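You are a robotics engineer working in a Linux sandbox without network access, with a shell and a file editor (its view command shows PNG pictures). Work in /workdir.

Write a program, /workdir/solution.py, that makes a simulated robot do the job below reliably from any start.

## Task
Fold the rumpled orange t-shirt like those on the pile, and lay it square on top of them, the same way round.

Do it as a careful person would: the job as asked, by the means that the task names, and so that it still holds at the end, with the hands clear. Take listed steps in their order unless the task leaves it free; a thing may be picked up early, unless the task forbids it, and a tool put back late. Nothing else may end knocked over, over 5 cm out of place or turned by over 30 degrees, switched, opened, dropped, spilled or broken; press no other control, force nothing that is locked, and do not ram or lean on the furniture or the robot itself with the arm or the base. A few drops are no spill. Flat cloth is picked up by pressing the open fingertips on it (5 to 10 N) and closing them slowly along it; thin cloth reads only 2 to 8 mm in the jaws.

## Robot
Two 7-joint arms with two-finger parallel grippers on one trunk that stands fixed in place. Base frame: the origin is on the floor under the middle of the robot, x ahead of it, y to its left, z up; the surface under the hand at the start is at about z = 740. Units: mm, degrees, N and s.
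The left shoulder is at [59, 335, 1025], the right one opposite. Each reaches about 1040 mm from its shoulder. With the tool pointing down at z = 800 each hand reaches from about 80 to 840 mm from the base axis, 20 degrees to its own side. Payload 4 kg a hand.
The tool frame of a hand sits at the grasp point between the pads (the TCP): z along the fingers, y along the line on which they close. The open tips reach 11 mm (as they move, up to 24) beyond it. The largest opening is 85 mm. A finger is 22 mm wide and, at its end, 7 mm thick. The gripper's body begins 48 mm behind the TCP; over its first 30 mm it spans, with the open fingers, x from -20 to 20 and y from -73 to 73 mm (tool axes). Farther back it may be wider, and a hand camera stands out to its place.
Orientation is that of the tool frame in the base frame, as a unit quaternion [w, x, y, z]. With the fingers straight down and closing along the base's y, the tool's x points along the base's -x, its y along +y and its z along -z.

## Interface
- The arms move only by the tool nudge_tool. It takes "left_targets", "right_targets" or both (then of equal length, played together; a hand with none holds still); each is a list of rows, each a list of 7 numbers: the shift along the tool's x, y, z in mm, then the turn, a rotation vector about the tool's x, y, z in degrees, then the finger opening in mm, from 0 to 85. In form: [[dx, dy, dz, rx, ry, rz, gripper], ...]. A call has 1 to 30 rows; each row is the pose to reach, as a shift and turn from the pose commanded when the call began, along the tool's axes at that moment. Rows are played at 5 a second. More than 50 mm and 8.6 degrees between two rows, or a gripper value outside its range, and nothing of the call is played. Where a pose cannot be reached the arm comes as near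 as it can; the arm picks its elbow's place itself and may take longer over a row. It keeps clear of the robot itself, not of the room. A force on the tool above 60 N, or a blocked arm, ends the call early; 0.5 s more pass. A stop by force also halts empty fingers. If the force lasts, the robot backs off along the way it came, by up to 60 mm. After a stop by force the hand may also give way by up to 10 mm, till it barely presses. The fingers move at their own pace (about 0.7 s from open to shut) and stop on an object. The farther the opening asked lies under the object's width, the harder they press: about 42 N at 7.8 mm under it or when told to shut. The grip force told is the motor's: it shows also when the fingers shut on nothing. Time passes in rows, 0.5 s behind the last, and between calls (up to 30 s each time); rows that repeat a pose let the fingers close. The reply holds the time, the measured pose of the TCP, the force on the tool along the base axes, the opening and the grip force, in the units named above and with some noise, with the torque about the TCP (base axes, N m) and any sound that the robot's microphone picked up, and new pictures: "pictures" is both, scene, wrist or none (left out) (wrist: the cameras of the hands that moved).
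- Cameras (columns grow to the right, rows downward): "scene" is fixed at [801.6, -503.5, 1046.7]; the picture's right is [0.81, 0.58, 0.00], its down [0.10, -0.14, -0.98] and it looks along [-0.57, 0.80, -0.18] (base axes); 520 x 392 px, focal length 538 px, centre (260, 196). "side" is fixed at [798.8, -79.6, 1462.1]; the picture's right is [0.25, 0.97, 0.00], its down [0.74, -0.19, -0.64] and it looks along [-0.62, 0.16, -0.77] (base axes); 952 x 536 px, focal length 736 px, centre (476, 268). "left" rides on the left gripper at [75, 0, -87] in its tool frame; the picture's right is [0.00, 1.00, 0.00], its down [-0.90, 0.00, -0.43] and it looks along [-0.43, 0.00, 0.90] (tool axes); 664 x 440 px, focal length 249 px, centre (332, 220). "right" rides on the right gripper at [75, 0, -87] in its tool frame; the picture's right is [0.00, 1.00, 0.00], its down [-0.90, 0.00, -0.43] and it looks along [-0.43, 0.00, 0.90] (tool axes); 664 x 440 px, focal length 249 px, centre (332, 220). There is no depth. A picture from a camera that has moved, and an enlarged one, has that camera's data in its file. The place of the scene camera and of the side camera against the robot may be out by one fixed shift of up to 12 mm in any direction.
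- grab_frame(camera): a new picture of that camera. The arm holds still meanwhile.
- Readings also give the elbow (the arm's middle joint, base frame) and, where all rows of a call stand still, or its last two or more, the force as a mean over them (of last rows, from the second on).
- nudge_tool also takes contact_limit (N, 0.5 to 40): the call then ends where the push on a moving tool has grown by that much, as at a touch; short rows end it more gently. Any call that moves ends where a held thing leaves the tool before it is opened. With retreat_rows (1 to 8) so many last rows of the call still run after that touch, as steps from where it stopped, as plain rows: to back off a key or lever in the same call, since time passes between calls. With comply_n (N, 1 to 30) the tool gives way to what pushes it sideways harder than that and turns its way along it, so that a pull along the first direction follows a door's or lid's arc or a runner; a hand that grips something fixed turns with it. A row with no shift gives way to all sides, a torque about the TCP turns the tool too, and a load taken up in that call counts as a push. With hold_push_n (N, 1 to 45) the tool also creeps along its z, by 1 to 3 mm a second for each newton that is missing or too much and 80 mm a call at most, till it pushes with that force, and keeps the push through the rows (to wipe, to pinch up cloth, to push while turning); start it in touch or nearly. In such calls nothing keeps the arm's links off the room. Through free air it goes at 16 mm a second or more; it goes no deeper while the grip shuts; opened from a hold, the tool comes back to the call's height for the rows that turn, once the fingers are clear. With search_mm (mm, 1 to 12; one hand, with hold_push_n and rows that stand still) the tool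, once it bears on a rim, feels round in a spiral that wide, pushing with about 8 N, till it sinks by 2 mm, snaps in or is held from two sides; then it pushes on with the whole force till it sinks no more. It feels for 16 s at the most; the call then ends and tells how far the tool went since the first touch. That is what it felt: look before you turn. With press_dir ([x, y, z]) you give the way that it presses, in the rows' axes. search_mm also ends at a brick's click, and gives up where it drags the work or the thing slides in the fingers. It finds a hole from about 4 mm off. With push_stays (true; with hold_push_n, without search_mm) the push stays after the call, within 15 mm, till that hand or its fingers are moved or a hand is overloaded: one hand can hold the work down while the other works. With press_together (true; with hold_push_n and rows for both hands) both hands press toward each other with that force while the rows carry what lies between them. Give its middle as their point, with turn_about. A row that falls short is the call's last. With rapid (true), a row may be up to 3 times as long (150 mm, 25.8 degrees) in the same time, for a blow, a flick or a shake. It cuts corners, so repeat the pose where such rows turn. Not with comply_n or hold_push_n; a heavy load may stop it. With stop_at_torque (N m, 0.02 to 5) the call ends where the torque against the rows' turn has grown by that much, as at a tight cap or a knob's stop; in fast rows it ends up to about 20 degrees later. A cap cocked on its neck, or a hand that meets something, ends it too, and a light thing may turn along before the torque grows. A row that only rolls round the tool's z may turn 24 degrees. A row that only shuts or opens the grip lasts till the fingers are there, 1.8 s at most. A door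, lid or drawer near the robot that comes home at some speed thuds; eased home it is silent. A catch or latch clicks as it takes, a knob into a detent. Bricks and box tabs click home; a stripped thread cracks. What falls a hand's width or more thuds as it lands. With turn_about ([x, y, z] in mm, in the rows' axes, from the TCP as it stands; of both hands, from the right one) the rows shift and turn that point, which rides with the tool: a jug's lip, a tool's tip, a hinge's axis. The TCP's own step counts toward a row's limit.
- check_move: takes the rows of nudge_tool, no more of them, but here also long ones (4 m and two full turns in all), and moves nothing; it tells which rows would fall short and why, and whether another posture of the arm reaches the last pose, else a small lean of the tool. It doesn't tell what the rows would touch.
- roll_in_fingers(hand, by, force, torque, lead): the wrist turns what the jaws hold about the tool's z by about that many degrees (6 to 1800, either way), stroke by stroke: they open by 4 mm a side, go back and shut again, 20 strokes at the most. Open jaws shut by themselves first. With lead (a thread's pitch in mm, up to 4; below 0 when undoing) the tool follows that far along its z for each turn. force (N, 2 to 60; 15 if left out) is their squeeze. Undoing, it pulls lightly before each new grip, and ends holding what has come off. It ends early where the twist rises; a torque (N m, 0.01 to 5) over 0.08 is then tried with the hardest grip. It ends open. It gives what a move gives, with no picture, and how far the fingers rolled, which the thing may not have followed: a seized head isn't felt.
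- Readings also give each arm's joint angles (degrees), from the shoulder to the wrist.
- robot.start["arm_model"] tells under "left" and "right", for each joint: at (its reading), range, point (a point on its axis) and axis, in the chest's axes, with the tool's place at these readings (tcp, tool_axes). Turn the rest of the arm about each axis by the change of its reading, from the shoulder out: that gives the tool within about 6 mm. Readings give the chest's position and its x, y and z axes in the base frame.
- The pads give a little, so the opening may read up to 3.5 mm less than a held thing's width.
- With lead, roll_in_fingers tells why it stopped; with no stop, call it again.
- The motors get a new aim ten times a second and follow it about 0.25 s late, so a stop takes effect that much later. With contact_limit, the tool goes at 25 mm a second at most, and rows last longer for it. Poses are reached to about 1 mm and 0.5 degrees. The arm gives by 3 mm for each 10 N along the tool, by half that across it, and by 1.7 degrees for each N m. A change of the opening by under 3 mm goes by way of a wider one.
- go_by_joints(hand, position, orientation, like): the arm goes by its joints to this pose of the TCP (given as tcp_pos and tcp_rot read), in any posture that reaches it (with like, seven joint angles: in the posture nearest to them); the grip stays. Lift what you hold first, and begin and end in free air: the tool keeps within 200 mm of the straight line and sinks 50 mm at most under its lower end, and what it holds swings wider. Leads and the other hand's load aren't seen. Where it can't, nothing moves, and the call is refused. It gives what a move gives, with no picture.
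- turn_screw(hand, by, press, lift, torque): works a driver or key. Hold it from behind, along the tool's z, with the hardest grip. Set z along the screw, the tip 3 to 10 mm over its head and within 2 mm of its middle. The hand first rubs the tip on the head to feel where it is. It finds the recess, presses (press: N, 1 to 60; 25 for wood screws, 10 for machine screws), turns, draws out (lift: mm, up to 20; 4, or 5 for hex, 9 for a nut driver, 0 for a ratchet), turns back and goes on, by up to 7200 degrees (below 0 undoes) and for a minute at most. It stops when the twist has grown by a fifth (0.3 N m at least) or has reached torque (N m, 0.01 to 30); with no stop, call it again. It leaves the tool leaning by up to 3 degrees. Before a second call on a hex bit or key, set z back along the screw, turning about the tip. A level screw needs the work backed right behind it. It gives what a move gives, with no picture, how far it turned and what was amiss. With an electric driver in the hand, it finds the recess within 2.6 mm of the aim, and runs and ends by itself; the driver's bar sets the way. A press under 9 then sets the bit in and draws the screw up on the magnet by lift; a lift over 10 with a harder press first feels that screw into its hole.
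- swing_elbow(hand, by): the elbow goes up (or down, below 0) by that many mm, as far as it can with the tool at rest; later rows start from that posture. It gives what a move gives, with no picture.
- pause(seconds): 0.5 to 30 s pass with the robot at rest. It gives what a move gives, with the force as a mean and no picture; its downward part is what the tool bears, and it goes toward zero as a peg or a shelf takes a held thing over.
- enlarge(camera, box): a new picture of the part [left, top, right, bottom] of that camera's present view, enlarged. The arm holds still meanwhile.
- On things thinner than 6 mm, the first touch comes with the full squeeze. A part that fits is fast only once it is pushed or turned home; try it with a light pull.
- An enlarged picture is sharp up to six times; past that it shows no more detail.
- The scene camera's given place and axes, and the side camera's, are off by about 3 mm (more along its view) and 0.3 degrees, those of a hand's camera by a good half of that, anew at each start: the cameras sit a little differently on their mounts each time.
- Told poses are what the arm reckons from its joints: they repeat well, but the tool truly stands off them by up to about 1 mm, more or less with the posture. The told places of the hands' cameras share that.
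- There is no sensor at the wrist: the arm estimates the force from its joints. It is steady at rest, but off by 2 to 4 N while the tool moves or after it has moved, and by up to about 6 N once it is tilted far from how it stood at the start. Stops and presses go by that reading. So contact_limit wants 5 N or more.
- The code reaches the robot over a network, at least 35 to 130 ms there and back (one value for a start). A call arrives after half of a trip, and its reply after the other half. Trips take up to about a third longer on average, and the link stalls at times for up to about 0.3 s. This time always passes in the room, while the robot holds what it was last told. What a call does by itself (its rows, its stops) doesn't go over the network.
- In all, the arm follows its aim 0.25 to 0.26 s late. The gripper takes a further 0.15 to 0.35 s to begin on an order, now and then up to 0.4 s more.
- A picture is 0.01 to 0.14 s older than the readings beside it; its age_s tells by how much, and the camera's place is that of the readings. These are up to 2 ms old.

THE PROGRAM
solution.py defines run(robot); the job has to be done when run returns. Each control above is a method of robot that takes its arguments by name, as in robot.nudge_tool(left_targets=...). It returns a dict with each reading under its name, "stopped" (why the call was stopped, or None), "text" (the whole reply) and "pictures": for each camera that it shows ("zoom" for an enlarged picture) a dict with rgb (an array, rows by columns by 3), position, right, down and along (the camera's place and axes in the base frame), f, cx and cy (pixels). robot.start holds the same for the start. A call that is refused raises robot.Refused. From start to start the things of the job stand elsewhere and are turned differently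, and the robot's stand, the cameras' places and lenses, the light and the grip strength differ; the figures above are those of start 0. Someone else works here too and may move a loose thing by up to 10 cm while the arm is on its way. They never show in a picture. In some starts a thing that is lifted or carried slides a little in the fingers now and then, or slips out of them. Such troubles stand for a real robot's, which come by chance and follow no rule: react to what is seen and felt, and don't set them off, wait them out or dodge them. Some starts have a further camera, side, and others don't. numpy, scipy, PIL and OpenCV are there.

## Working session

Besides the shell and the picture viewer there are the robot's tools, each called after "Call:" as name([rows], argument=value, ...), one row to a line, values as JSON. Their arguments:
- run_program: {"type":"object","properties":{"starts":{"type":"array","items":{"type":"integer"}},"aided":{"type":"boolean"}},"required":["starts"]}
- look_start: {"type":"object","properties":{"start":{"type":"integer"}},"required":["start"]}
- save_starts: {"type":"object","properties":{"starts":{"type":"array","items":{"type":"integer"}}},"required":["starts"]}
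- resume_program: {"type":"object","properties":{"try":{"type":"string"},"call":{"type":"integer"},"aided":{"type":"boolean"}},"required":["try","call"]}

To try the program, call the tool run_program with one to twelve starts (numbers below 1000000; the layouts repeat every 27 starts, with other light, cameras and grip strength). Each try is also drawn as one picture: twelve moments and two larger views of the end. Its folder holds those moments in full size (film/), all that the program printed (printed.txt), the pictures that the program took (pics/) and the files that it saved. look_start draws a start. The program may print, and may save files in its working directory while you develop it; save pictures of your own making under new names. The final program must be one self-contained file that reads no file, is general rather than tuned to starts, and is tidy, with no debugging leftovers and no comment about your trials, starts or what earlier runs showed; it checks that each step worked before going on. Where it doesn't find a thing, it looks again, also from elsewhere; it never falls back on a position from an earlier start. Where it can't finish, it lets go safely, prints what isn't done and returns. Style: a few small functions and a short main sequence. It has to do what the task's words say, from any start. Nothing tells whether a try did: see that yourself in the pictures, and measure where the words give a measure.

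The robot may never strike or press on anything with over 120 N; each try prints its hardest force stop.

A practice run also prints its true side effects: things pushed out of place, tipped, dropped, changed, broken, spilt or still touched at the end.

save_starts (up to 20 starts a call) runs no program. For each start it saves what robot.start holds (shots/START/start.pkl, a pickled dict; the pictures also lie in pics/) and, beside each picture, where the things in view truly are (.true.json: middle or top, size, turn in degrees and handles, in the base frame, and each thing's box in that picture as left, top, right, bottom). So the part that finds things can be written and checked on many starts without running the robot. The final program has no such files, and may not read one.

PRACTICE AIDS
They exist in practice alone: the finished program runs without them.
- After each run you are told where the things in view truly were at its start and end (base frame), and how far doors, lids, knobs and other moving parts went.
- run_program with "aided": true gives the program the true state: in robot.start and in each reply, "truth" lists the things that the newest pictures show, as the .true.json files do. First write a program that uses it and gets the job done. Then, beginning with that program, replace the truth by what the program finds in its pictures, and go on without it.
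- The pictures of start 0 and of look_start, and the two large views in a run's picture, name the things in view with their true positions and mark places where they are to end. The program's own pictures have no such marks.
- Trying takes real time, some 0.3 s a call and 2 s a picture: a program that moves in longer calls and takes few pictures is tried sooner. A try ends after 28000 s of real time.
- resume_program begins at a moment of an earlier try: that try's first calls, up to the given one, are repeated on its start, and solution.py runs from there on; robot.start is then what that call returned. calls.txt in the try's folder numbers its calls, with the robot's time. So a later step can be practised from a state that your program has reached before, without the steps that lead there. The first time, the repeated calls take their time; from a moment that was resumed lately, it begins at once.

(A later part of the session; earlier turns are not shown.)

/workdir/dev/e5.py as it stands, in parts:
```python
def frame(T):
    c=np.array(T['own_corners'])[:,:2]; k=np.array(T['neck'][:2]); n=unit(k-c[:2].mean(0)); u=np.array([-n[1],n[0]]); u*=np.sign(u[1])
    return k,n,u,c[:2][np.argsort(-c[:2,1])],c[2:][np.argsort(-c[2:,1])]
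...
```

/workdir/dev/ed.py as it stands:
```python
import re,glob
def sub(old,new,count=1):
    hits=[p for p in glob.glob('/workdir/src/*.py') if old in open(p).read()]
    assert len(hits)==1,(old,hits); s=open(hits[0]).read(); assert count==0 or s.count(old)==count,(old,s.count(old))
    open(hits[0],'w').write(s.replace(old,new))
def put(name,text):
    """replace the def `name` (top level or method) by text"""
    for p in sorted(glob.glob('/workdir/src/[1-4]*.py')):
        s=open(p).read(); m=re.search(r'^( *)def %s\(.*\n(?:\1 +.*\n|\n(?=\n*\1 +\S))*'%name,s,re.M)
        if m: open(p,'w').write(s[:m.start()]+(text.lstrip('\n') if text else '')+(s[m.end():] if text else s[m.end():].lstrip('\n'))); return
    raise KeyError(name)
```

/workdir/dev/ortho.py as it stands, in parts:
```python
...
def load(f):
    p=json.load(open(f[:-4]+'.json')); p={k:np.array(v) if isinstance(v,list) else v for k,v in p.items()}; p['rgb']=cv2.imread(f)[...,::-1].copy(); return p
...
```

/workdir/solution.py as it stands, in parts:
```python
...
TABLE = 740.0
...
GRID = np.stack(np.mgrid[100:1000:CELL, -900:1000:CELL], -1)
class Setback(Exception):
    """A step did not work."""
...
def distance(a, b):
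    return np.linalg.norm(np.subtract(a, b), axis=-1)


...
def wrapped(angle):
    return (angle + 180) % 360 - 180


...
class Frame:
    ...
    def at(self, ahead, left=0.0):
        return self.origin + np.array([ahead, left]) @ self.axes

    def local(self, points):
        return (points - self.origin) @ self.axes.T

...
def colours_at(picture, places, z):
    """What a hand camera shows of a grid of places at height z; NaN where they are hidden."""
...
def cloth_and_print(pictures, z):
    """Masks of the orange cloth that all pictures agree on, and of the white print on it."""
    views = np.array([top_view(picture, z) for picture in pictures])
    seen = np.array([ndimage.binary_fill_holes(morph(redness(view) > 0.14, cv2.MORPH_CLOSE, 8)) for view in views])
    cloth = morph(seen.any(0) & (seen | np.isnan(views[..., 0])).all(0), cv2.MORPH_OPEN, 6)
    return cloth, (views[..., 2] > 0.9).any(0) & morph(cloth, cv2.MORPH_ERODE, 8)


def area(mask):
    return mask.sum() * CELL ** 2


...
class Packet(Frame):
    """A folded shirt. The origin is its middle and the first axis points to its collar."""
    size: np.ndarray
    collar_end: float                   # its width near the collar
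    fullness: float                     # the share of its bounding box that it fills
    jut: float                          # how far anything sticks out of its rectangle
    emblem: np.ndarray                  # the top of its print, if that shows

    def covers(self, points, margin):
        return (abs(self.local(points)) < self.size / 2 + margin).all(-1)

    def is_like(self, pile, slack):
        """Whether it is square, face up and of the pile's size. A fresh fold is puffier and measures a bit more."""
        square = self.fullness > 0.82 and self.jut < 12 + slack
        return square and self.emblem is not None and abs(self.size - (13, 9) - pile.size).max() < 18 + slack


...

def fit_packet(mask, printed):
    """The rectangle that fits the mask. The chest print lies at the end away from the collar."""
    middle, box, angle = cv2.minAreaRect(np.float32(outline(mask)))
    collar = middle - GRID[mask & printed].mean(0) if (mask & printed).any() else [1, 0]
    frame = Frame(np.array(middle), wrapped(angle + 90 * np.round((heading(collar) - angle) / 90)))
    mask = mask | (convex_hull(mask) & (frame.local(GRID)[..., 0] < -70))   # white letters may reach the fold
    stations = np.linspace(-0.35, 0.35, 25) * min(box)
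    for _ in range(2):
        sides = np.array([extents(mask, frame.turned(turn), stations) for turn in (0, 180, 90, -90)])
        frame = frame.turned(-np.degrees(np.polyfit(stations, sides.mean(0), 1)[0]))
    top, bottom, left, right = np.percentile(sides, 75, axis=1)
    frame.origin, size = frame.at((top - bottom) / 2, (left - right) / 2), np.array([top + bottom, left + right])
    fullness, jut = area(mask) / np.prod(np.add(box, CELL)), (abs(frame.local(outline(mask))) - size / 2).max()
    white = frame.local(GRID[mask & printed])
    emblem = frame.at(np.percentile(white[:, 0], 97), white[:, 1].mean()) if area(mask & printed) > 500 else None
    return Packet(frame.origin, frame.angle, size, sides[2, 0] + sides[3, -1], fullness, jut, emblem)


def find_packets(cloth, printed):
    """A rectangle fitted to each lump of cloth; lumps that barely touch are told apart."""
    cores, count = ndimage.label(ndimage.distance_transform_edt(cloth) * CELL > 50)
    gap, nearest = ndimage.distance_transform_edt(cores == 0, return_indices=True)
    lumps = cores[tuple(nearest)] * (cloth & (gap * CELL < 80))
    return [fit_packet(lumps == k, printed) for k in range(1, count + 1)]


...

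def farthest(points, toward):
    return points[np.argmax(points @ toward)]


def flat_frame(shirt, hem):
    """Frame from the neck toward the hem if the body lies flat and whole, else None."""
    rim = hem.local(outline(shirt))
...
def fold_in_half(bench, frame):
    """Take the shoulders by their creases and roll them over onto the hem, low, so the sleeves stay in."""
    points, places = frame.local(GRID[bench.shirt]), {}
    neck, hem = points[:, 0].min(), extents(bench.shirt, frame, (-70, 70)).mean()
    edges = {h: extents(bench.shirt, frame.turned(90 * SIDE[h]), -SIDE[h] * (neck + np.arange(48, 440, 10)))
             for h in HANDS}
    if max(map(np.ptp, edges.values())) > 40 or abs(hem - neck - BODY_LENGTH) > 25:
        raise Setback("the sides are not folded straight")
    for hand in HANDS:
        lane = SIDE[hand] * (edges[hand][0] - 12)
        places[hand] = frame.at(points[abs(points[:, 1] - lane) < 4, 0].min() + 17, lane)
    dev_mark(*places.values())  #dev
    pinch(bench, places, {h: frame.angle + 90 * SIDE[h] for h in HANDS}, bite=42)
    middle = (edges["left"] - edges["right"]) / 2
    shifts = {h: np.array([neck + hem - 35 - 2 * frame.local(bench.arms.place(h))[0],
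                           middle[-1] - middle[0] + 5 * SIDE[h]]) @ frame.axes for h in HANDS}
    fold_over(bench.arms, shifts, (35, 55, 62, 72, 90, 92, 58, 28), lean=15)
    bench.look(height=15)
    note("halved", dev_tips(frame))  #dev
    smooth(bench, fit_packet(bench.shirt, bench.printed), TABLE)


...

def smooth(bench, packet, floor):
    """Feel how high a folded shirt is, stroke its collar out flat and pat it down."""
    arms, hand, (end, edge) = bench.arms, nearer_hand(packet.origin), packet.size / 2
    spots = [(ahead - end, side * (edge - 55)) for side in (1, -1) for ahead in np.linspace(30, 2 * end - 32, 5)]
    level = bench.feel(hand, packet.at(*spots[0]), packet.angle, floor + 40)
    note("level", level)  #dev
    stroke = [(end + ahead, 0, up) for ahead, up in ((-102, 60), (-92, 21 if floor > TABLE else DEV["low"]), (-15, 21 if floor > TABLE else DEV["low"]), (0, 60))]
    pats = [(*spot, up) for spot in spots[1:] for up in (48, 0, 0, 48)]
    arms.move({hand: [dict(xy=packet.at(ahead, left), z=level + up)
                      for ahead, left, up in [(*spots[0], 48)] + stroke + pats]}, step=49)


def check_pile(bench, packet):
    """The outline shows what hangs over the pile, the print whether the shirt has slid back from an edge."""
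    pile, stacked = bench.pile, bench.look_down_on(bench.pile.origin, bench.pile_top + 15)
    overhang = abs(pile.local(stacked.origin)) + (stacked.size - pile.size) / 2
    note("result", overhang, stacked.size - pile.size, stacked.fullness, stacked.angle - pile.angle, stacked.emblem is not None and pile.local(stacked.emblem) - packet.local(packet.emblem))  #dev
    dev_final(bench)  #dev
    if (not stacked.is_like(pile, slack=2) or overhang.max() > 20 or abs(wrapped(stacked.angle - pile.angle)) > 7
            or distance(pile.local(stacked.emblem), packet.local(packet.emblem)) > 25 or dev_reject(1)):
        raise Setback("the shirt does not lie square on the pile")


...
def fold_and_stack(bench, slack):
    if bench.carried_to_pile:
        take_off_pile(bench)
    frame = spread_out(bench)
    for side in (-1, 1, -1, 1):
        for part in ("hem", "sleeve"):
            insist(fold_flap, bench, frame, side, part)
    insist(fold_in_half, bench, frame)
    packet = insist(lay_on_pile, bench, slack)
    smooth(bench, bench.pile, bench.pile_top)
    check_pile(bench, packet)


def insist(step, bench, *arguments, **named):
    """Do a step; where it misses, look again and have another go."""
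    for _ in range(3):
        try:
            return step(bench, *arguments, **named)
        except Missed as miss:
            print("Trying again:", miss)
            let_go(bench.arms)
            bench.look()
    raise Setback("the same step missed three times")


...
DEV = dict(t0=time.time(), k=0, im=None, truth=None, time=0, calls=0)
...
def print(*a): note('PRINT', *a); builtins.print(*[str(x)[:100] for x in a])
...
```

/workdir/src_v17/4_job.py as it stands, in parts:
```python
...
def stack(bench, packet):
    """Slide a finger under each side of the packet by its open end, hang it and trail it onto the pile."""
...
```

```bash
cd /workdir && python3 - <<'E'
import sys; sys.path.insert(0,'dev')
from ed import *
sub('21 if floor > TABLE else DEV["low"]','gap',2)
sub('''def smooth(bench, packet, floor):
    """Feel how high a folded shirt is, stroke its collar out flat and pat it down."""''','''def smooth(bench, packet, floor, gap):
    """Feel how high a folded shirt is, brush its collar out flat from a gap above that, and pat it down."""''')
sub('bench.printed), TABLE)','bench.printed), TABLE, gap=16)')
sub('smooth(bench, bench.pile, bench.pile_top)','smooth(bench, bench.pile, bench.pile_top, gap=21)')
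sub('''    white = frame.local(GRID[mask & printed])
    emblem = frame.at(np.percentile(white[:, 0], 97), white[:, 1].mean()) if area(mask & printed) > 500 else None
    return Packet(frame.origin, frame.angle, size, sides[2, 0] + sides[3, -1], fullness, jut, emblem)
''','''    collar_end = sides[2, 0] + sides[3, -1]
    return Packet(frame.origin, frame.angle, size, collar_end, fullness, jut, find_emblem(mask & printed, frame))
''')
sub('''def fit_packet(mask, printed):''','''def find_emblem(printed, frame):
    """The middle of the part of the print that is nearest to the collar; None if no print shows."""
    if area(printed) < 500:
        return None
    ahead = frame.local(GRID[printed])[:, 0]
    return GRID[printed][ahead > np.percentile(ahead, 97) - 60].mean(0)


def fit_packet(mask, printed):''')
sub('# the top of its print, if that shows','# where its print is, if that shows')
sub('packet.local(packet.emblem)) > 25','packet.local(packet.emblem)) > 22')
put('farthest','''
def farthest(points, toward):
    if not len(points):
        raise Setback("a part of the shirt is not where it should be")
    return points[np.argmax(points @ toward)]
''')
sub('points[abs(points[:, 1] - lane) < 4, 0].min() + 17','farthest(points[abs(points[:, 1] - lane) < 4], (-1, 0))[0] + 17')
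sub('def insist(step, bench, *arguments, **named):','def insist(step, bench, *arguments):')
sub('step(bench, *arguments, **named)','step(bench, *arguments)')
E
cat > final.sh <<'E'
cd /workdir; cat src/[1-4]_*.py | grep -v '#dev$' | sed -E 's/ or dev_reject\([01]\)//' > solution.py; python3 -c "import ast;ast.parse(open('solution.py').read())" && wc -l solution.py; grep -nE 'dev|DEV|note\(' solution.py; awk 'length>120{print FILENAME": "FNR" long"}' solution.py
E
sh final.sh; python3 -m pyflakes solution.py 2>&1 | head
cat > dev/emb.py <<'E'
import sys,glob; sys.path.insert(0,'dev')
from ortho import load
exec(open('solution.py').read())
np.set_printoptions(precision=0,suppress=True)
for pat in sys.argv[1:]:
 for R in sorted(glob.glob(f'runs/{pat}_*/final.pkl')):
  R=R[:-10]; pics=[load(f) for f in [f for f in sorted(glob.glob(R+'/pics/*.png')) if 'left' in f or 'right' in f][-3:]]
  pile,pk,st=[min(find_packets(*cloth_and_print([p],z)),key=lambda q:distance(q.origin,p['position'][:2])) for p,z in zip(pics,(775,752,795))]
  print(R[-2:],pile.local(st.emblem)-pk.local(pk.emblem),end='; ')
E
python3 dev/emb.py 049 050 053
```

```text
854 solution.py
python3.13: No module named pyflakes
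28 [ 2. -1.]; 49 [-5. -9.]; 58 [4. 3.]; 60 [7. 9.]; 61 [ 1. -4.]; 63 [-3. -1.]; 65 [ 11. -10.]; 68 [3. 3.]; 71 [4. 5.]; 74 [2. 3.]; 54 [3. 7.]; 55 [ 4. -6.]; 57 [ 44. -15.]; 59 [ 5. -3.]; 64 [ 5. -2.]; 67 [27.  6.]; 69 [43.  5.]; 70 [ 0. 15.]; 72 [ 2. -3.]; 73 [ 8. -2.]; 75 [2. 4.]; 76 [2. 6.]; 77 [ 7. 10.]; 78 [ 6. -2.]; 79 [-1.  7.]; 80 [-1.  3.]; 81 [7. 3.]; 82 [ 6. -4.]; 83 [0. 1.]; 84 [11. -6.]; 85 [-7.  3.]; 96 [5. 5.]; 
```

```bash
cd /workdir && cp solution.py solution_v54.py && cat > dev/judge.py <<'E'
# last views of unaided runs: pile before, packet on the table, stack; with measures
import sys,glob,re; sys.path.insert(0,'dev')
from ortho import load
exec(open('solution_v54.py').read())
np.set_printoptions(precision=0,suppress=True)
def view(p,z,pk,others,name):
    G=np.stack(np.mgrid[145:-145:-1,135:-135:-1],-1)@pk.axes+pk.origin
    im=np.ascontiguousarray(np.nan_to_num(colours_at(p,G,z)).clip(0,255).astype('u1')[...,::-1]); im=cv2.convertScaleAbs(im,alpha=150/max(1,np.percentile(im[...,1],80)))
    if others: cv2.rectangle(im,(135-107,145-122),(135+107,145+122),(255,0,0),1)
    cv2.putText(im,name,(2,14),0,.5,(0,255,255),2); return im
rows=[]
for pat in sys.argv[1:]:
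 for R in sorted(glob.glob(f'runs/{pat}_*'),key=lambda r:int(r.split('start')[1])):
  s=R.split('start')[1]; pics=[load(f) for f in sorted(glob.glob(R+'/pics/*.png'),key=lambda f:int(f.split('/')[-1].split('_')[0]))[-3:]]
  try: pile,pk,st=[min(find_packets(*cloth_and_print([p],z)),key=lambda q:distance(q.origin,p['position'][:2])) for p,z in zip(pics,(775,752,795))]; sh=pile.local(st.emblem)-pk.local(pk.emblem)
  except Exception as e: print(s,'??',repr(e),open(R+'/printed.txt').read()); continue
  print(s,'packet',pk.size,'pile',pile.size,'overhang',abs(pile.local(st.origin))+(st.size-pile.size)/2,'turn %.1f full %.2f jut %.0f'%(wrapped(st.angle-pile.angle),st.fullness,st.jut),'shift',sh,open(R+'/printed.txt').read().strip().replace('\n',' | ')[:400])
  rows.append(np.hstack([view(pics[1],752,pk,0,s),view(pics[2],795,pile,1,'')]))
while len(rows)%3: rows.append(rows[0]*0)
cv2.imwrite('v/a.png',cv2.resize(np.vstack([np.hstack(rows[i:i+3]) for i in range(0,len(rows),3)]),None,fx=.85,fy=.85,interpolation=cv2.INTER_AREA))
E
```

```text
(no output)
```

Call:
run_program(starts=[114,115,116,117,118,119,120,121,122,123,124,125])

```text
start 114: the program ran to its end; ended at 286 s after 119 calls; force stops 0; side effects: none; picture: runs/054_start114/film.png
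truly, at the start (base frame, mm): orange t-shirt middle [603.0, -45.0, 764.0], its own corners (two of the hem, then the upper outer ends) [[534.0, -42.0, 741.0], [560.0, -44.0, 742.0], [627.0, -96.0, 741.0], [551.0, 77.0, 741.0]], the middle of its top edge [658.0, -5.0, 742.0], 21% lying open; folded orange t-shirt middle [666.0, 405.0, 771.0], turned -96.0 degrees; folded orange t-shirt middle [675.0, 403.0, 750.0], turned -99.0 degrees
truly, at the end (base frame, mm): orange t-shirt middle [660.0, 411.0, 793.0], its own corners (two of the hem, then the upper outer ends) [[792.0, 419.0, 791.0], [766.0, 341.0, 792.0], [642.0, 429.0, 791.0], [641.0, 425.0, 786.0]], the middle of its top edge [766.0, 401.0, 790.0], 29% lying open; folded orange t-shirt middle [666.0, 405.0, 771.0], turned -96.0 degrees; folded orange t-shirt middle [675.0, 403.0, 750.0], turned -99.0 degrees
truly, parts that move: brown mailer right inner wall turns from 90 (shut) to 0 (open) degrees: 0 at the start, 0 to 0 on the way, 0 at the end; brown mailer right wall top turns from 90 (shut) to 0 (open) degrees: 0 at the start, 0 to 0 on the way, 0 at the end; brown mailer right lid wing turns from 90 (shut) to 0 (open) degrees: 0 at the start, 0 to 0 on the way, 0 at the end; brown mailer right back ear turns from 90 (shut) to 0 (open) degrees: 0 at the start, 0 to 0 on the way, 0 at the end; brown mailer right outer wall turns from 90 (shut) to 0 (open) degrees: -0 at the start, -0 to -0 on the way, -0 at the end; brown mailer right front ear turns from 90 (shut) to 0 (open) degrees: -0 at the start, -0 to -0 on the way, -0 at the end; brown mailer lid turns from 90 (shut) to 0 (open) degrees: -0 at the start, -0 to -0 on the way, -0 at the end; brown mailer back wall turns from 90 (shut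) to 0 (open) degrees: -0 at the start, -0 to -0 on the way, -0 at the end

start 115: the program ran to its end; ended at 303 s after 119 calls; force stops 0; side effects: none; picture: runs/054_start115/film.png
truly, at the start (base frame, mm): orange t-shirt middle [559.0, 86.0, 764.0], its own corners (two of the hem, then the upper outer ends) [[491.0, 72.0, 741.0], [517.0, 76.0, 742.0], [594.0, 41.0, 741.0], [479.0, 191.0, 741.0]], the middle of its top edge [603.0, 137.0, 742.0], 21% lying open; folded orange t-shirt middle [463.0, 475.0, 771.0], turned -90.0 degrees; folded orange t-shirt middle [471.0, 479.0, 750.0], turned -92.0 degrees; green plug middle [571.0, -391.0, 746.0], turned -90.0 degrees
truly, at the end (base frame, mm): orange t-shirt middle [445.0, 476.0, 793.0], its own corners (two of the hem, then the upper outer ends) [[581.0, 500.0, 799.0], [583.0, 407.0, 796.0], [403.0, 469.0, 786.0], [384.0, 502.0, 791.0]], the middle of its top edge [542.0, 475.0, 789.0], 29% lying open; folded orange t-shirt middle [463.0, 475.0, 771.0], turned -90.0 degrees; folded orange t-shirt middle [471.0, 479.0, 750.0], turned -92.0 degrees
truly, parts that move: brown mailer right inner wall turns from 90 (shut) to 0 (open) degrees: 0 at the start, 0 to 0 on the way, 0 at the end; brown mailer right wall top turns from 90 (shut) to 0 (open) degrees: 0 at the start, 0 to 0 on the way, 0 at the end; brown mailer right outer wall turns from 90 (shut) to 0 (open) degrees: -0 at the start, -0 to -0 on the way, -0 at the end; brown mailer right back ear turns from 90 (shut) to 0 (open) degrees: 0 at the start, 0 to 0 on the way, 0 at the end; brown mailer right front ear turns from 90 (shut) to 0 (open) degrees: -0 at the start, -0 to -0 on the way, -0 at the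 end; brown mailer right lid wing turns from 90 (shut) to 0 (open) degrees: 0 at the start, 0 to 0 on the way, 0 at the end; brown mailer back wall turns from 90 (shut) to 0 (open) degrees: -0 at the start, -0 to -0 on the way, -0 at the end; brown mailer front wall turns from 90 (shut) to 0 (open) degrees: 0 at the start, 0 to 0 on the way, 0 at the end

start 116: the program ran to its end; ended at 304 s after 120 calls; force stops 0; side effects: none; picture: runs/054_start116/film.png
truly, at the start (base frame, mm): orange t-shirt middle [551.0, -149.0, 764.0], its own corners (two of the hem, then the upper outer ends) [[490.0, -181.0, 741.0], [513.0, -170.0, 742.0], [597.0, -182.0, 741.0], [445.0, -70.0, 741.0]], the middle of its top edge [579.0, -87.0, 742.0], 21% lying open; folded orange t-shirt middle [529.0, 209.0, 771.0], turned -64.0 degrees; folded orange t-shirt middle [536.0, 217.0, 750.0], turned -67.0 degrees
truly, at the end (base frame, mm): orange t-shirt middle [510.0, 211.0, 793.0], its own corners (two of the hem, then the upper outer ends) [[622.0, 295.0, 794.0], [622.0, 226.0, 791.0], [481.0, 229.0, 799.0], [481.0, 211.0, 788.0]], the middle of its top edge [601.0, 256.0, 787.0], 29% lying open; folded orange t-shirt middle [529.0, 209.0, 771.0], turned -64.0 degrees; folded orange t-shirt middle [536.0, 217.0, 750.0], turned -67.0 degrees
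truly, parts that move: brown mailer right inner wall turns from 90 (shut) to 0 (open) degrees: 0 at the start, 0 to 0 on the way, 0 at the end; brown mailer right wall top turns from 90 (shut) to 0 (open) degrees: 0 at the start, 0 to 0 on the way, 0 at the end; brown mailer right outer wall turns from 90 (shut) to 0 (open) degrees: -0 at the start, -0 to -0 on the way, -0 at the end; brown mailer right back ear turns from 90 (shut) to 0 (open) degrees: 0 at the start, 0 to 0 on the way, 0 at the end; brown mailer right lid wing turns from 90 (shut) to 0 (open) degrees: 0 at the start, 0 to 0 on the way, 0 at the end; brown mailer right front ear turns from 90 (shut) to 0 (open) degrees: -0 at the start, -0 to -0 on the way, -0 at the end; brown mailer back wall turns from 90 (shut) to 0 (open) degrees: -0 at the start, -0 to -0 on the way, -0 at the end; brown mailer lid turns from 90 (shut) to 0 (open) degrees: -0 at the start, -0 to -0 on the way, -0 at the end

start 117: the program ran to its end; ended at 323 s after 140 calls; force stops 0; side effects: none; picture: runs/054_start117/film.png
truly, at the start (base frame, mm): orange t-shirt middle [566.0, 96.0, 764.0], its own corners (two of the hem, then the upper outer ends) [[500.0, 77.0, 741.0], [525.0, 83.0, 742.0], [605.0, 55.0, 741.0], [478.0, 195.0, 741.0]], the middle of its top edge [606.0, 151.0, 742.0], 20% lying open; folded orange t-shirt middle [489.0, 441.0, 771.0], turned -79.0 degrees; folded orange t-shirt middle [501.0, 454.0, 750.0], turned -82.0 degrees; green plug middle [571.0, -391.0, 746.0], turned -90.0 degrees
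truly, at the end (base frame, mm): orange t-shirt middle [477.0, 445.0, 793.0], its own corners (two of the hem, then the upper outer ends) [[600.0, 488.0, 792.0], [605.0, 409.0, 804.0], [436.0, 437.0, 787.0], [454.0, 439.0, 792.0]], the middle of its top edge [582.0, 462.0, 787.0], 28% lying open; folded orange t-shirt middle [489.0, 441.0, 771.0], turned -79.0 degrees; folded orange t-shirt middle [501.0, 454.0, 750.0], turned -82.0 degrees
truly, parts that move: brown mailer right inner wall turns from 90 (shut) to 0 (open) degrees: 0 at the start, 0 to 0 on the way, 0 at the end; brown mailer right wall top turns from 90 (shut) to 0 (open) degrees: 0 at the start, 0 to 0 on the way, 0 at the end; brown mailer right outer wall turns from 90 (shut) to 0 (open) degrees: -0 at the start, -0 to -0 on the way, -0 at the end; brown mailer right back ear turns from 90 (shut) to 0 (open) degrees: 0 at the start, 0 to 0 on the way, 0 at the end; brown mailer right front ear turns from 90 (shut) to 0 (open) degrees: -0 at the start, -0 to -0 on the way, -0 at the end; brown mailer right lid wing turns from 90 (shut) to 0 (open) degrees: 0 at the start, 0 to 0 on the way, 0 at the end; brown mailer back wall turns from 90 (shut) to 0 (open) degrees: -0 at the start, -0 to -0 on the way, -0 at the end; brown mailer front wall turns from 90 (shut) to 0 (open) degrees: 0 at the start, 0 to 0 on the way, 0 at the end
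Trying again: a side did not stay folded

start 118: the program ran to its end; ended at 636 s after 269 calls; force stops 0; side effects: none; picture: runs/054_start118/film.png
truly, at the start (base frame, mm): orange t-shirt middle [537.0, 46.0, 764.0], its own corners (two of the hem, then the upper outer ends) [[468.0, 37.0, 741.0], [494.0, 39.0, 742.0], [568.0, -1.0, 741.0], [466.0, 157.0, 741.0]], the middle of its top edge [585.0, 93.0, 742.0], 21% lying open; folded orange t-shirt middle [569.0, 448.0, 771.0], turned -91.0 degrees; folded orange t-shirt middle [578.0, 450.0, 750.0], turned -93.0 degrees
truly, at the end (base frame, mm): orange t-shirt middle [559.0, 450.0, 794.0], its own corners (two of the hem, then the upper outer ends) [[682.0, 473.0, 802.0], [671.0, 408.0, 797.0], [542.0, 490.0, 796.0], [541.0, 415.0, 789.0]], the middle of its top edge [667.0, 458.0, 797.0], 26% lying open; folded orange t-shirt middle [569.0, 448.0, 771.0], turned -91.0 degrees; folded orange t-shirt middle [578.0, 450.0, 750.0], turned -93.0 degrees
truly, parts that move: brown mailer right inner wall turns from 90 (shut) to 0 (open) degrees: 0 at the start, 0 to 0 on the way, 0 at the end; brown mailer right wall top turns from 90 (shut) to 0 (open) degrees: 0 at the start, 0 to 0 on the way, 0 at the end; brown mailer right outer wall turns from 90 (shut) to 0 (open) degrees: -0 at the start, -0 to -0 on the way, -0 at the end; brown mailer right back ear turns from 90 (shut) to 0 (open) degrees: 0 at the start, 0 to 0 on the way, 0 at the end; brown mailer right lid wing turns from 90 (shut) to 0 (open) degrees: 0 at the start, 0 to 0 on the way, 0 at the end; brown mailer right front ear turns from 90 (shut) to 0 (open) degrees: -0 at the start, -0 to -0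 on the way, -0 at the end; brown mailer back wall turns from 90 (shut) to 0 (open) degrees: -0 at the start, -0 to -0 on the way, -0 at the end; brown mailer lid turns from 90 (shut) to 0 (open) degrees: -0 at the start, -0 to -0 on the way, -0 at the end
Trying again: a side did not stay folded
Setback: the folded shirt is not like those on the pile

start 119: the program ran to its end; ended at 309 s after 130 calls; force stops 0; side effects: none; picture: runs/054_start119/film.png
truly, at the start (base frame, mm): orange t-shirt middle [362.0, 130.0, 764.0], its own corners (two of the hem, then the upper outer ends) [[295.0, 148.0, 741.0], [320.0, 140.0, 742.0], [374.0, 75.0, 741.0], [338.0, 260.0, 741.0]], the middle of its top edge [424.0, 157.0, 742.0], 21% lying open; folded orange t-shirt middle [388.0, 510.0, 771.0], turned -85.0 degrees; folded orange t-shirt middle [401.0, 518.0, 750.0], turned -88.0 degrees; green plug middle [471.0, -341.0, 746.0], turned -90.0 degrees
truly, at the end (base frame, mm): orange t-shirt middle [374.0, 510.0, 793.0], its own corners (two of the hem, then the upper outer ends) [[504.0, 562.0, 793.0], [486.0, 472.0, 792.0], [338.0, 507.0, 802.0], [331.0, 544.0, 786.0]], the middle of its top edge [480.0, 520.0, 788.0], 28% lying open; folded orange t-shirt middle [388.0, 510.0, 771.0], turned -85.0 degrees; folded orange t-shirt middle [401.0, 518.0, 750.0], turned -88.0 degrees
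truly, parts that move: brown mailer right inner wall turns from 90 (shut) to 0 (open) degrees: 0 at the start, 0 to 0 on the way, 0 at the end; brown mailer right wall top turns from 90 (shut) to 0 (open) degrees: 0 at the start, 0 to 0 on the way, 0 at the end; brown mailer right outer wall turns from 90 (shut) to 0 (open) degrees: -0 at the start, -0 to -0 on the way, -0 at the end; brown mailer right back ear turns from 90 (shut) to 0 (open) degrees: 0 at the start, 0 to 0 on the way, 0 at the end; brown mailer right front ear turns from 90 (shut) to 0 (open) degrees: -0 at the start, -0 to -0 on the way, -0 at the end; brown mailer right lid wing turns from 90 (shut) to 0 (open) degrees: 0 at the start, 0 to 0 on the way, 0 at the end; brown mailer back wall turns from 90 (shut) to 0 (open) degrees: -0 at the start, -0 to -0 on the way, -0 at the end; brown mailer lid turns from 90 (shut) to 0 (open) degrees: -0 at the start, -0 to -0 on the way, -0 at the end

start 120: the program ran to its end; ended at 927 s after 389 calls; force stops 0; side effects: none; picture: runs/054_start120/film.png
truly, at the start (base frame, mm): orange t-shirt middle [581.0, -13.0, 764.0], its own corners (two of the hem, then the upper outer ends) [[513.0, -26.0, 741.0], [539.0, -22.0, 742.0], [615.0, -59.0, 741.0], [504.0, 94.0, 741.0]], the middle of its top edge [626.0, 37.0, 742.0], 21% lying open; folded orange t-shirt middle [567.0, 310.0, 771.0], turned -117.0 degrees; folded orange t-shirt middle [577.0, 314.0, 750.0], turned -119.0 degrees
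truly, at the end (base frame, mm): orange t-shirt middle [562.0, 318.0, 792.0], its own corners (two of the hem, then the upper outer ends) [[693.0, 273.0, 796.0], [647.0, 210.0, 797.0], [585.0, 351.0, 800.0], [549.0, 360.0, 787.0]], the middle of its top edge [657.0, 266.0, 788.0], 30% lying open; folded orange t-shirt middle [567.0, 310.0, 771.0], turned -117.0 degrees; folded orange t-shirt middle [577.0, 314.0, 750.0], turned -119.0 degrees
truly, parts that move: brown mailer right inner wall turns from 90 (shut) to 0 (open) degrees: 0 at the start, 0 to 0 on the way, 0 at the end; brown mailer right wall top turns from 90 (shut) to 0 (open) degrees: 0 at the start, 0 to 0 on the way, 0 at the end; brown mailer right outer wall turns from 90 (shut) to 0 (open) degrees: -0 at the start, -0 to -0 on the way, -0 at the end; brown mailer right back ear turns from 90 (shut) to 0 (open) degrees: 0 at the start, 0 to 0 on the way, 0 at the end; brown mailer right lid wing turns from 90 (shut) to 0 (open) degrees: 0 at the start, 0 to 0 on the way, 0 at the end; brown mailer right front ear turns from 90 (shut) to 0 (open) degrees: -0 at the start, -0 to -0 on the way, -0 at the end
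Setback: the shirt does not lie square on the pile
While spreading the shirt: an arm fell short of its aim
Setback: the shirt would not lie flat

start 121: the program ran to its end; ended at 314 s after 130 calls; force stops 0; side effects: none; picture: runs/054_start121/film.png
truly, at the start (base frame, mm): orange t-shirt middle [481.0, -15.0, 764.0], its own corners (two of the hem, then the upper outer ends) [[415.0, -35.0, 741.0], [439.0, -29.0, 742.0], [520.0, -55.0, 741.0], [390.0, 82.0, 741.0]], the middle of its top edge [519.0, 41.0, 742.0], 20% lying open; folded orange t-shirt middle [395.0, 428.0, 771.0], turned -90.0 degrees; folded orange t-shirt middle [404.0, 431.0, 750.0], turned -93.0 degrees; green plug middle [521.0, -441.0, 746.0], turned -90.0 degrees
truly, at the end (base frame, mm): orange t-shirt middle [386.0, 429.0, 793.0], its own corners (two of the hem, then the upper outer ends) [[509.0, 464.0, 796.0], [507.0, 372.0, 791.0], [357.0, 422.0, 787.0], [361.0, 424.0, 793.0]], the middle of its top edge [501.0, 424.0, 789.0], 27% lying open; folded orange t-shirt middle [395.0, 428.0, 771.0], turned -90.0 degrees
truly, parts that move: brown mailer right inner wall turns from 90 (shut) to 0 (open) degrees: 0 at the start, 0 to 0 on the way, 0 at the end; brown mailer right wall top turns from 90 (shut) to 0 (open) degrees: 0 at the start, 0 to 0 on the way, 0 at the end; brown mailer right outer wall turns from 90 (shut) to 0 (open) degrees: -0 at the start, -0 to -0 on the way, -0 at the end; brown mailer right front ear turns from 90 (shut) to 0 (open) degrees: -0 at the start, -0 to -0 on the way, -0 at the end; brown mailer right back ear turns from 90 (shut) to 0 (open) degrees: 0 at the start, 0 to 0 on the way, 0 at the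 end; brown mailer right lid wing turns from 90 (shut) to 0 (open) degrees: 0 at the start, 0 to 0 on the way, 0 at the end; brown mailer front wall turns from 90 (shut) to 0 (open) degrees: 0 at the start, 0 to 0 on the way, 0 at the end; brown mailer back wall turns from 90 (shut) to 0 (open) degrees: -0 at the start, -0 to -0 on the way, -0 at the end

start 122: the program ran to its end; ended at 888 s after 347 calls; force stops 0; side effects: none; picture: runs/054_start122/film.png
truly, at the start (base frame, mm): orange t-shirt middle [549.0, -193.0, 764.0], its own corners (two of the hem, then the upper outer ends) [[480.0, -191.0, 741.0], [506.0, -193.0, 742.0], [573.0, -244.0, 741.0], [496.0, -72.0, 741.0]], the middle of its top edge [604.0, -153.0, 742.0], 21% lying open; green plug middle [571.0, -691.0, 746.0], turned -90.0 degrees; folded orange t-shirt middle [506.0, 69.0, 771.0], turned -95.0 degrees; folded orange t-shirt middle [515.0, 68.0, 750.0], turned -97.0 degrees
truly, at the end (base frame, mm): orange t-shirt middle [495.0, 72.0, 794.0], its own corners (two of the hem, then the upper outer ends) [[611.0, 83.0, 788.0], [619.0, 17.0, 794.0], [478.0, 109.0, 799.0], [462.0, 66.0, 787.0]], the middle of its top edge [601.0, 55.0, 789.0], 26% lying open; folded orange t-shirt middle [506.0, 69.0, 771.0], turned -95.0 degrees; folded orange t-shirt middle [515.0, 68.0, 750.0], turned -97.0 degrees
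truly, parts that move: brown mailer right inner wall turns from 90 (shut) to 0 (open) degrees: 0 at the start, 0 to 0 on the way, 0 at the end; brown mailer right wall top turns from 90 (shut) to 0 (open) degrees: 0 at the start, 0 to 0 on the way, 0 at the end; brown mailer right outer wall turns from 90 (shut) to 0 (open) degrees: -0 at the start, -0 to -0 on the way, -0 at the end; brown mailer right back ear turns from 90 (shut) to 0 (open) degrees: 0 at the start, 0 to 0 on the way, 0 at the end; brown mailer right front ear turns from 90 (shut) to 0 (open) degrees: -0 at the start, -0 to -0 on the way, -0 at the end; brown mailer right lid wing turns from 90 (shut) to 0 (open) degrees: 0 at the start, 0 to 0 on the way, 0 at the end; brown mailer back wall turns from 90 (shut) to 0 (open) degrees: -0 at the start, -0 to -0 on the way, -0 at the end; brown mailer lid turns from 90 (shut) to 0 (open) degrees: -0 at the start, -0 to -0 on the way, -0 at the end
Setback: the shirt does not lie square on the pile

start 123: the program ran to its end; ended at 927 s after 367 calls; force stops 0; side effects: none; picture: runs/054_start123/film.png
truly, at the start (base frame, mm): orange t-shirt middle [607.0, -166.0, 764.0], its own corners (two of the hem, then the upper outer ends) [[548.0, -201.0, 741.0], [570.0, -189.0, 742.0], [655.0, -196.0, 741.0], [497.0, -93.0, 741.0]], the middle of its top edge [631.0, -103.0, 742.0], 20% lying open; folded orange t-shirt middle [559.0, 105.0, 771.0], turned -63.0 degrees; folded orange t-shirt middle [566.0, 113.0, 750.0], turned -66.0 degrees; green plug middle [621.0, -641.0, 746.0], turned -90.0 degrees
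truly, at the end (base frame, mm): orange t-shirt middle [547.0, 107.0, 794.0], its own corners (two of the hem, then the upper outer ends) [[652.0, 169.0, 787.0], [677.0, 127.0, 789.0], [518.0, 139.0, 796.0], [522.0, 68.0, 786.0]], the middle of its top edge [641.0, 162.0, 804.0], 27% lying open; folded orange t-shirt middle [559.0, 105.0, 771.0], turned -63.0 degrees; folded orange t-shirt middle [566.0, 113.0, 750.0], turned -66.0 degrees
truly, parts that move: brown mailer right inner wall turns from 90 (shut) to 0 (open) degrees: 0 at the start, 0 to 0 on the way, 0 at the end; brown mailer right wall top turns from 90 (shut) to 0 (open) degrees: 0 at the start, 0 to 0 on the way, 0 at the end; brown mailer right outer wall turns from 90 (shut) to 0 (open) degrees: -0 at the start, -0 to -0 on the way, -0 at the end; brown mailer right back ear turns from 90 (shut) to 0 (open) degrees: 0 at the start, 0 to 0 on the way, 0 at the end; brown mailer right lid wing turns from 90 (shut) to 0 (open) degrees: 0 at the start, 0 to 0 on the way, 0 at the end; brown mailer right front ear turns from 90 (shut) to 0 (open) degrees: -0 at the start, -0 to -0 on the way, -0 at the end; brown mailer back wall turns from 90 (shut) to 0 (open) degrees: -0 at the start, -0 to -0 on the way, -0 at the end
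Setback: the shirt does not lie square on the pile

start 124: the program ran to its end; ended at 302 s after 119 calls; force stops 0; side effects: none; picture: runs/054_start124/film.png
truly, at the start (base frame, mm): orange t-shirt middle [544.0, 53.0, 764.0], its own corners (two of the hem, then the upper outer ends) [[478.0, 34.0, 741.0], [503.0, 40.0, 742.0], [583.0, 12.0, 741.0], [456.0, 152.0, 741.0]], the middle of its top edge [584.0, 108.0, 742.0], 21% lying open; folded orange t-shirt middle [478.0, 334.0, 771.0], turned -115.0 degrees; folded orange t-shirt middle [488.0, 339.0, 750.0], turned -118.0 degrees; green plug middle [521.0, -441.0, 746.0], turned -90.0 degrees
truly, at the end (base frame, mm): orange t-shirt middle [468.0, 340.0, 792.0], its own corners (two of the hem, then the upper outer ends) [[582.0, 297.0, 797.0], [561.0, 246.0, 791.0], [434.0, 341.0, 795.0], [448.0, 380.0, 790.0]], the middle of its top edge [565.0, 302.0, 793.0], 29% lying open; folded orange t-shirt middle [478.0, 334.0, 771.0], turned -115.0 degrees; folded orange t-shirt middle [488.0, 339.0, 750.0], turned -118.0 degrees
truly, parts that move: brown mailer right inner wall turns from 90 (shut) to 0 (open) degrees: 0 at the start, 0 to 0 on the way, 0 at the end; brown mailer right wall top turns from 90 (shut) to 0 (open) degrees: 0 at the start, 0 to 0 on the way, 0 at the end; brown mailer right outer wall turns from 90 (shut) to 0 (open) degrees: -0 at the start, -0 to -0 on the way, -0 at the end; brown mailer right back ear turns from 90 (shut) to 0 (open) degrees: 0 at the start, 0 to 0 on the way, 0 at the end; brown mailer right lid wing turns from 90 (shut) to 0 (open) degrees: 0 at the start, 0 to 0 on the way, 0 at the end; brown mailer right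 front ear turns from 90 (shut) to 0 (open) degrees: -0 at the start, -0 to -0 on the way, -0 at the end; brown mailer lid turns from 90 (shut) to 0 (open) degrees: -0 at the start, -0 to -0 on the way, -0 at the end; brown mailer back wall turns from 90 (shut) to 0 (open) degrees: -0 at the start, -0 to -0 on the way, -0 at the end

start 125: the program ran to its end; ended at 317 s after 129 calls; force stops 0; side effects: none; picture: runs/054_start125/film.png
truly, at the start (base frame, mm): orange t-shirt middle [576.0, -15.0, 764.0], its own corners (two of the hem, then the upper outer ends) [[518.0, -53.0, 741.0], [540.0, -40.0, 742.0], [625.0, -44.0, 741.0], [463.0, 54.0, 741.0]], the middle of its top edge [598.0, 49.0, 742.0], 20% lying open; folded orange t-shirt middle [557.0, 295.0, 771.0], turned -86.0 degrees; folded orange t-shirt middle [567.0, 302.0, 750.0], turned -89.0 degrees; green plug middle [571.0, -491.0, 746.0], turned -90.0 degrees
truly, at the end (base frame, mm): orange t-shirt middle [543.0, 305.0, 793.0], its own corners (two of the hem, then the upper outer ends) [[663.0, 334.0, 798.0], [672.0, 269.0, 796.0], [510.0, 291.0, 796.0], [504.0, 326.0, 796.0]], the middle of its top edge [646.0, 314.0, 791.0], 28% lying open; folded orange t-shirt middle [557.0, 295.0, 771.0], turned -86.0 degrees; folded orange t-shirt middle [567.0, 302.0, 750.0], turned -89.0 degrees
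truly, parts that move: brown mailer right inner wall turns from 90 (shut) to 0 (open) degrees: 0 at the start, 0 to 0 on the way, 0 at the end; brown mailer right wall top turns from 90 (shut) to 0 (open) degrees: 0 at the start, 0 to 0 on the way, 0 at the end; brown mailer right back ear turns from 90 (shut) to 0 (open) degrees: 0 at the start, 0 to 0 on the way, 0 at the end; brown mailer right outer wall turns from 90 (shut) to 0 (open) degrees: -0 at the start, -0 to -0 on the way, -0 at the end; brown mailer right lid wing turns from 90 (shut) to 0 (open) degrees: 0 at the start, 0 to 0 on the way, 0 at the end; brown mailer right front ear turns from 90 (shut) to 0 (open) degrees: -0 at the start, -0 to -0 on the way, -0 at the end; brown mailer lid turns from 90 (shut) to 0 (open) degrees: -0 at the start, -0 to -0 on the way, -0 at the end; brown mailer tuck flap turns from 90 (shut) to 0 (open) degrees: -0 at the start, -0 to -0 on the way, -0 at the end
Trying again: a move was stopped: stopped in row 4 (left hand): the held thing left the tool; the commanded pose is now the measured one
```

```bash
cd /workdir; python3 dev/judge.py 054
```

```text
114 packet [238. 232.] pile [229. 205.] overhang [ 7. 11.] turn -0.5 full 0.88 jut 7 shift [4. 8.] 
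115 packet [248. 217.] pile [227. 203.] overhang [10.  7.] turn 0.6 full 0.94 jut 3 shift [1. 0.] 
116 packet [244. 217.] pile [229. 206.] overhang [10. 15.] turn 0.2 full 0.91 jut 3 shift [1. 5.] 
117 packet [243. 213.] pile [229. 205.] overhang [7. 9.] turn 0.7 full 0.93 jut 2 shift [1. 4.] Trying again: a side did not stay folded
118 packet [228. 212.] pile [230. 204.] overhang [1. 6.] turn 1.0 full 0.92 jut 3 shift [1. 3.] Trying again: a side did not stay folded | Setback: the folded shirt is not like those on the pile
119 packet [243. 216.] pile [226. 202.] overhang [9. 6.] turn 1.1 full 0.92 jut 5 shift [ 0. -7.] 
120 packet [242. 214.] pile [228. 203.] overhang [11.  8.] turn -2.1 full 0.91 jut 5 shift [7. 5.] Setback: the shirt does not lie square on the pile | While spreading the shirt: an arm fell short of its aim | Setback: the shirt would not lie flat
121 packet [236. 206.] pile [228. 204.] overhang [2. 1.] turn -0.1 full 0.93 jut 6 shift [-1.  1.] 
122 packet [233. 202.] pile [229. 205.] overhang [3. 7.] turn -0.4 full 0.91 jut 4 shift [4. 5.] Setback: the shirt does not lie square on the pile
123 packet [238. 205.] pile [227. 203.] overhang [ 3. 10.] turn -2.2 full 0.88 jut 8 shift [9. 5.] Setback: the shirt does not lie square on the pile
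124 packet [238. 213.] pile [228. 204.] overhang [7. 8.] turn 0.1 full 0.94 jut 1 shift [1. 4.] 
125 packet [242. 215.] pile [230. 205.] overhang [ 4. 19.] turn 0.1 full 0.90 jut 6 shift [0. 7.] Trying again: a move was stopped: stopped in row 4 (left hand): the held thing left the tool; the commanded pose is now the measured one
```

View /workdir/v/a.png

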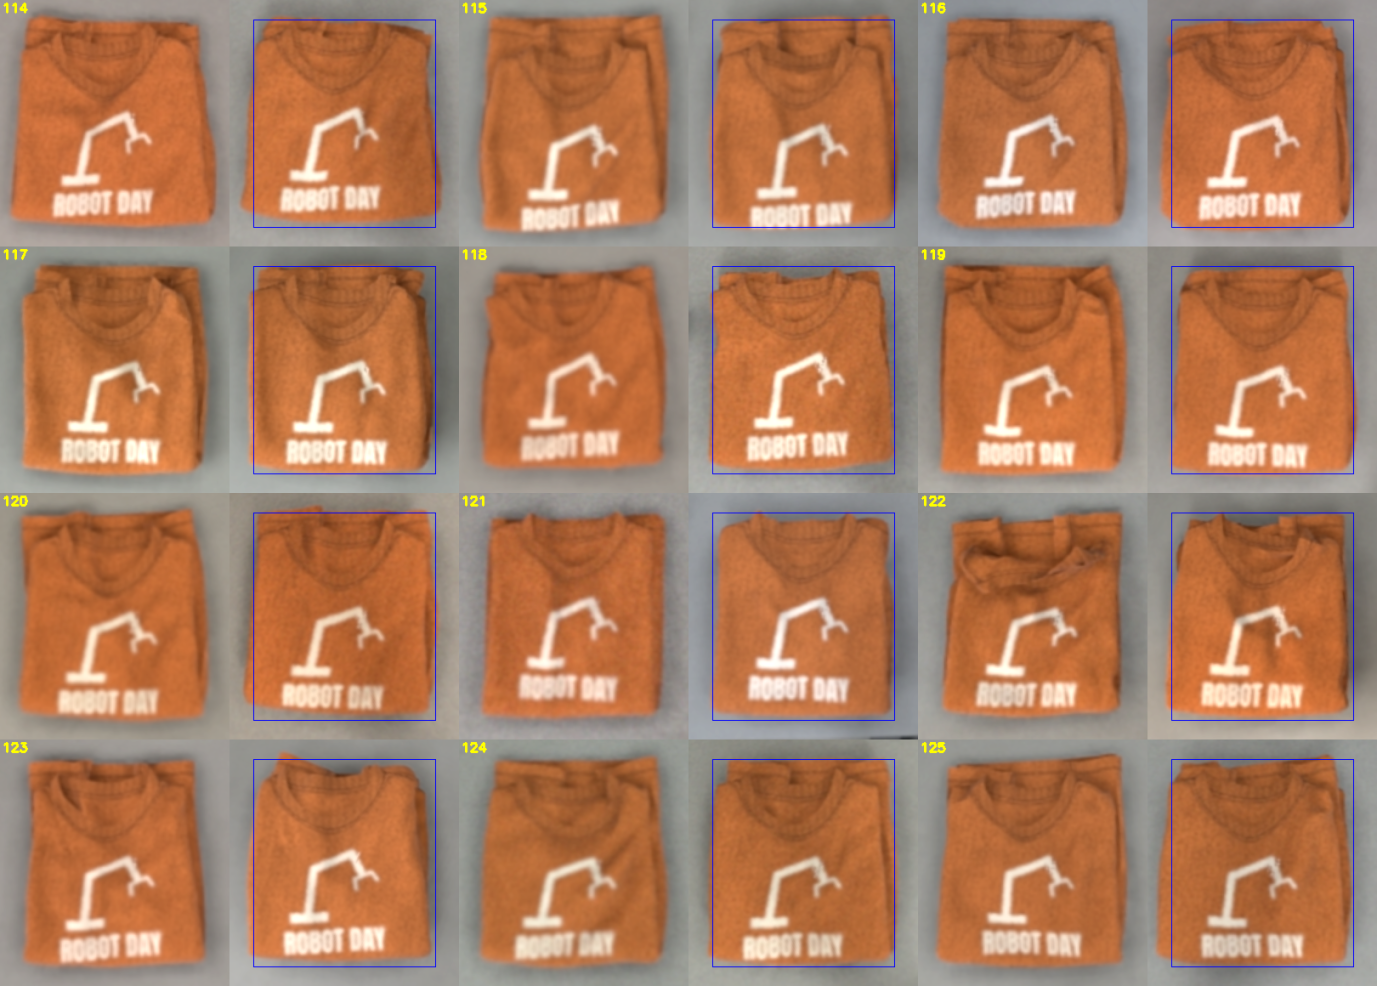

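```bash
cd /workdir && cat > dev/rej.py <<'E'
# all look-down views of the given runs but the last three
import sys,glob,re; sys.path.insert(0,'dev')
src=open('dev/judge.py').read().split('rows=[]')[0]; exec(src)
rows=[]
for R in sys.argv[1:]:
  R='runs/'+R; fs=[f for f in sorted(glob.glob(R+'/pics/*.png'),key=lambda f:int(f.split('/')[-1].split('_')[0])) if ('left' in f or 'right' in f) and '/000_' not in f]
  P=[(f,load(f)) for f in fs]; z0=P[-1][1]['position'][2]; P=[(f,p) for f,p in P if abs(p['position'][2]-z0)<25]
  print(R,[f.split('/')[-1] for f,p in P]); pics=[p for f,p in P[:3]]
  pile,pk,st=[min(find_packets(*cloth_and_print([p],z)),key=lambda q:distance(q.origin,p['position'][:2])) for p,z in zip(pics,(775,752,795))]; sh=pile.local(st.emblem)-pk.local(pk.emblem)
  print('packet',pk.size,'%.2f %.0f'%(pk.fullness,pk.jut),pk.origin,round(pk.angle),'pile',pile.size,pile.origin,round(pile.angle),'overhang',abs(pile.local(st.origin))+(st.size-pile.size)/2,'turn %.1f full %.2f jut %.0f'%(wrapped(st.angle-pile.angle),st.fullness,st.jut),'shift',sh)
  rows.append(np.hstack([view(pics[1],752,pk,0,R[-3:]),view(pics[2],795,pile,1,'')]))
while len(rows)%2: rows.append(rows[0]*0)
cv2.imwrite('v/a.png',np.vstack([np.hstack(rows[i:i+2]) for i in range(0,len(rows),2)]))
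E
python3 dev/rej.py 054_start118 054_start120 054_start122 054_start123
```

```text
runs/054_start118 ['156_left.png', '158_right.png', '296_left.png', '298_right.png', '314_left.png']
packet [244. 199.] 0.86 22 [736.  -6.] 1 pile [229. 204.] [568. 448.] -2 overhang [-4. -4.] turn 0.0 full 0.92 jut 2 shift [18.  6.]
runs/054_start120 ['128_left.png', '131_right.png', '149_left.png', '422_left.png', '424_right.png', '440_left.png']
packet [238. 215.] 0.93 5 [ 725. -142.] -6 pile [228. 203.] [568. 308.] -29 overhang [11.  5.] turn -2.2 full 0.92 jut 2 shift [28.  4.]
runs/054_start122 ['133_left.png', '135_right.png', '153_left.png', '380_left.png', '382_right.png', '398_left.png']
packet [232. 208.] 0.90 5 [ 672. -382.] -1 pile [229. 204.] [505.  68.] -6 overhang [ 7. 12.] turn -1.3 full 0.85 jut 8 shift [27.  5.]
runs/054_start123 ['135_left.png', '137_right.png', '155_left.png', '403_left.png', '405_right.png', '421_left.png']
packet [244. 204.] 0.94 4 [ 720. -328.] 0 pile [227. 204.] [558. 103.] 25 overhang [10.  4.] turn -2.0 full 0.87 jut 7 shift [30.  1.]
```

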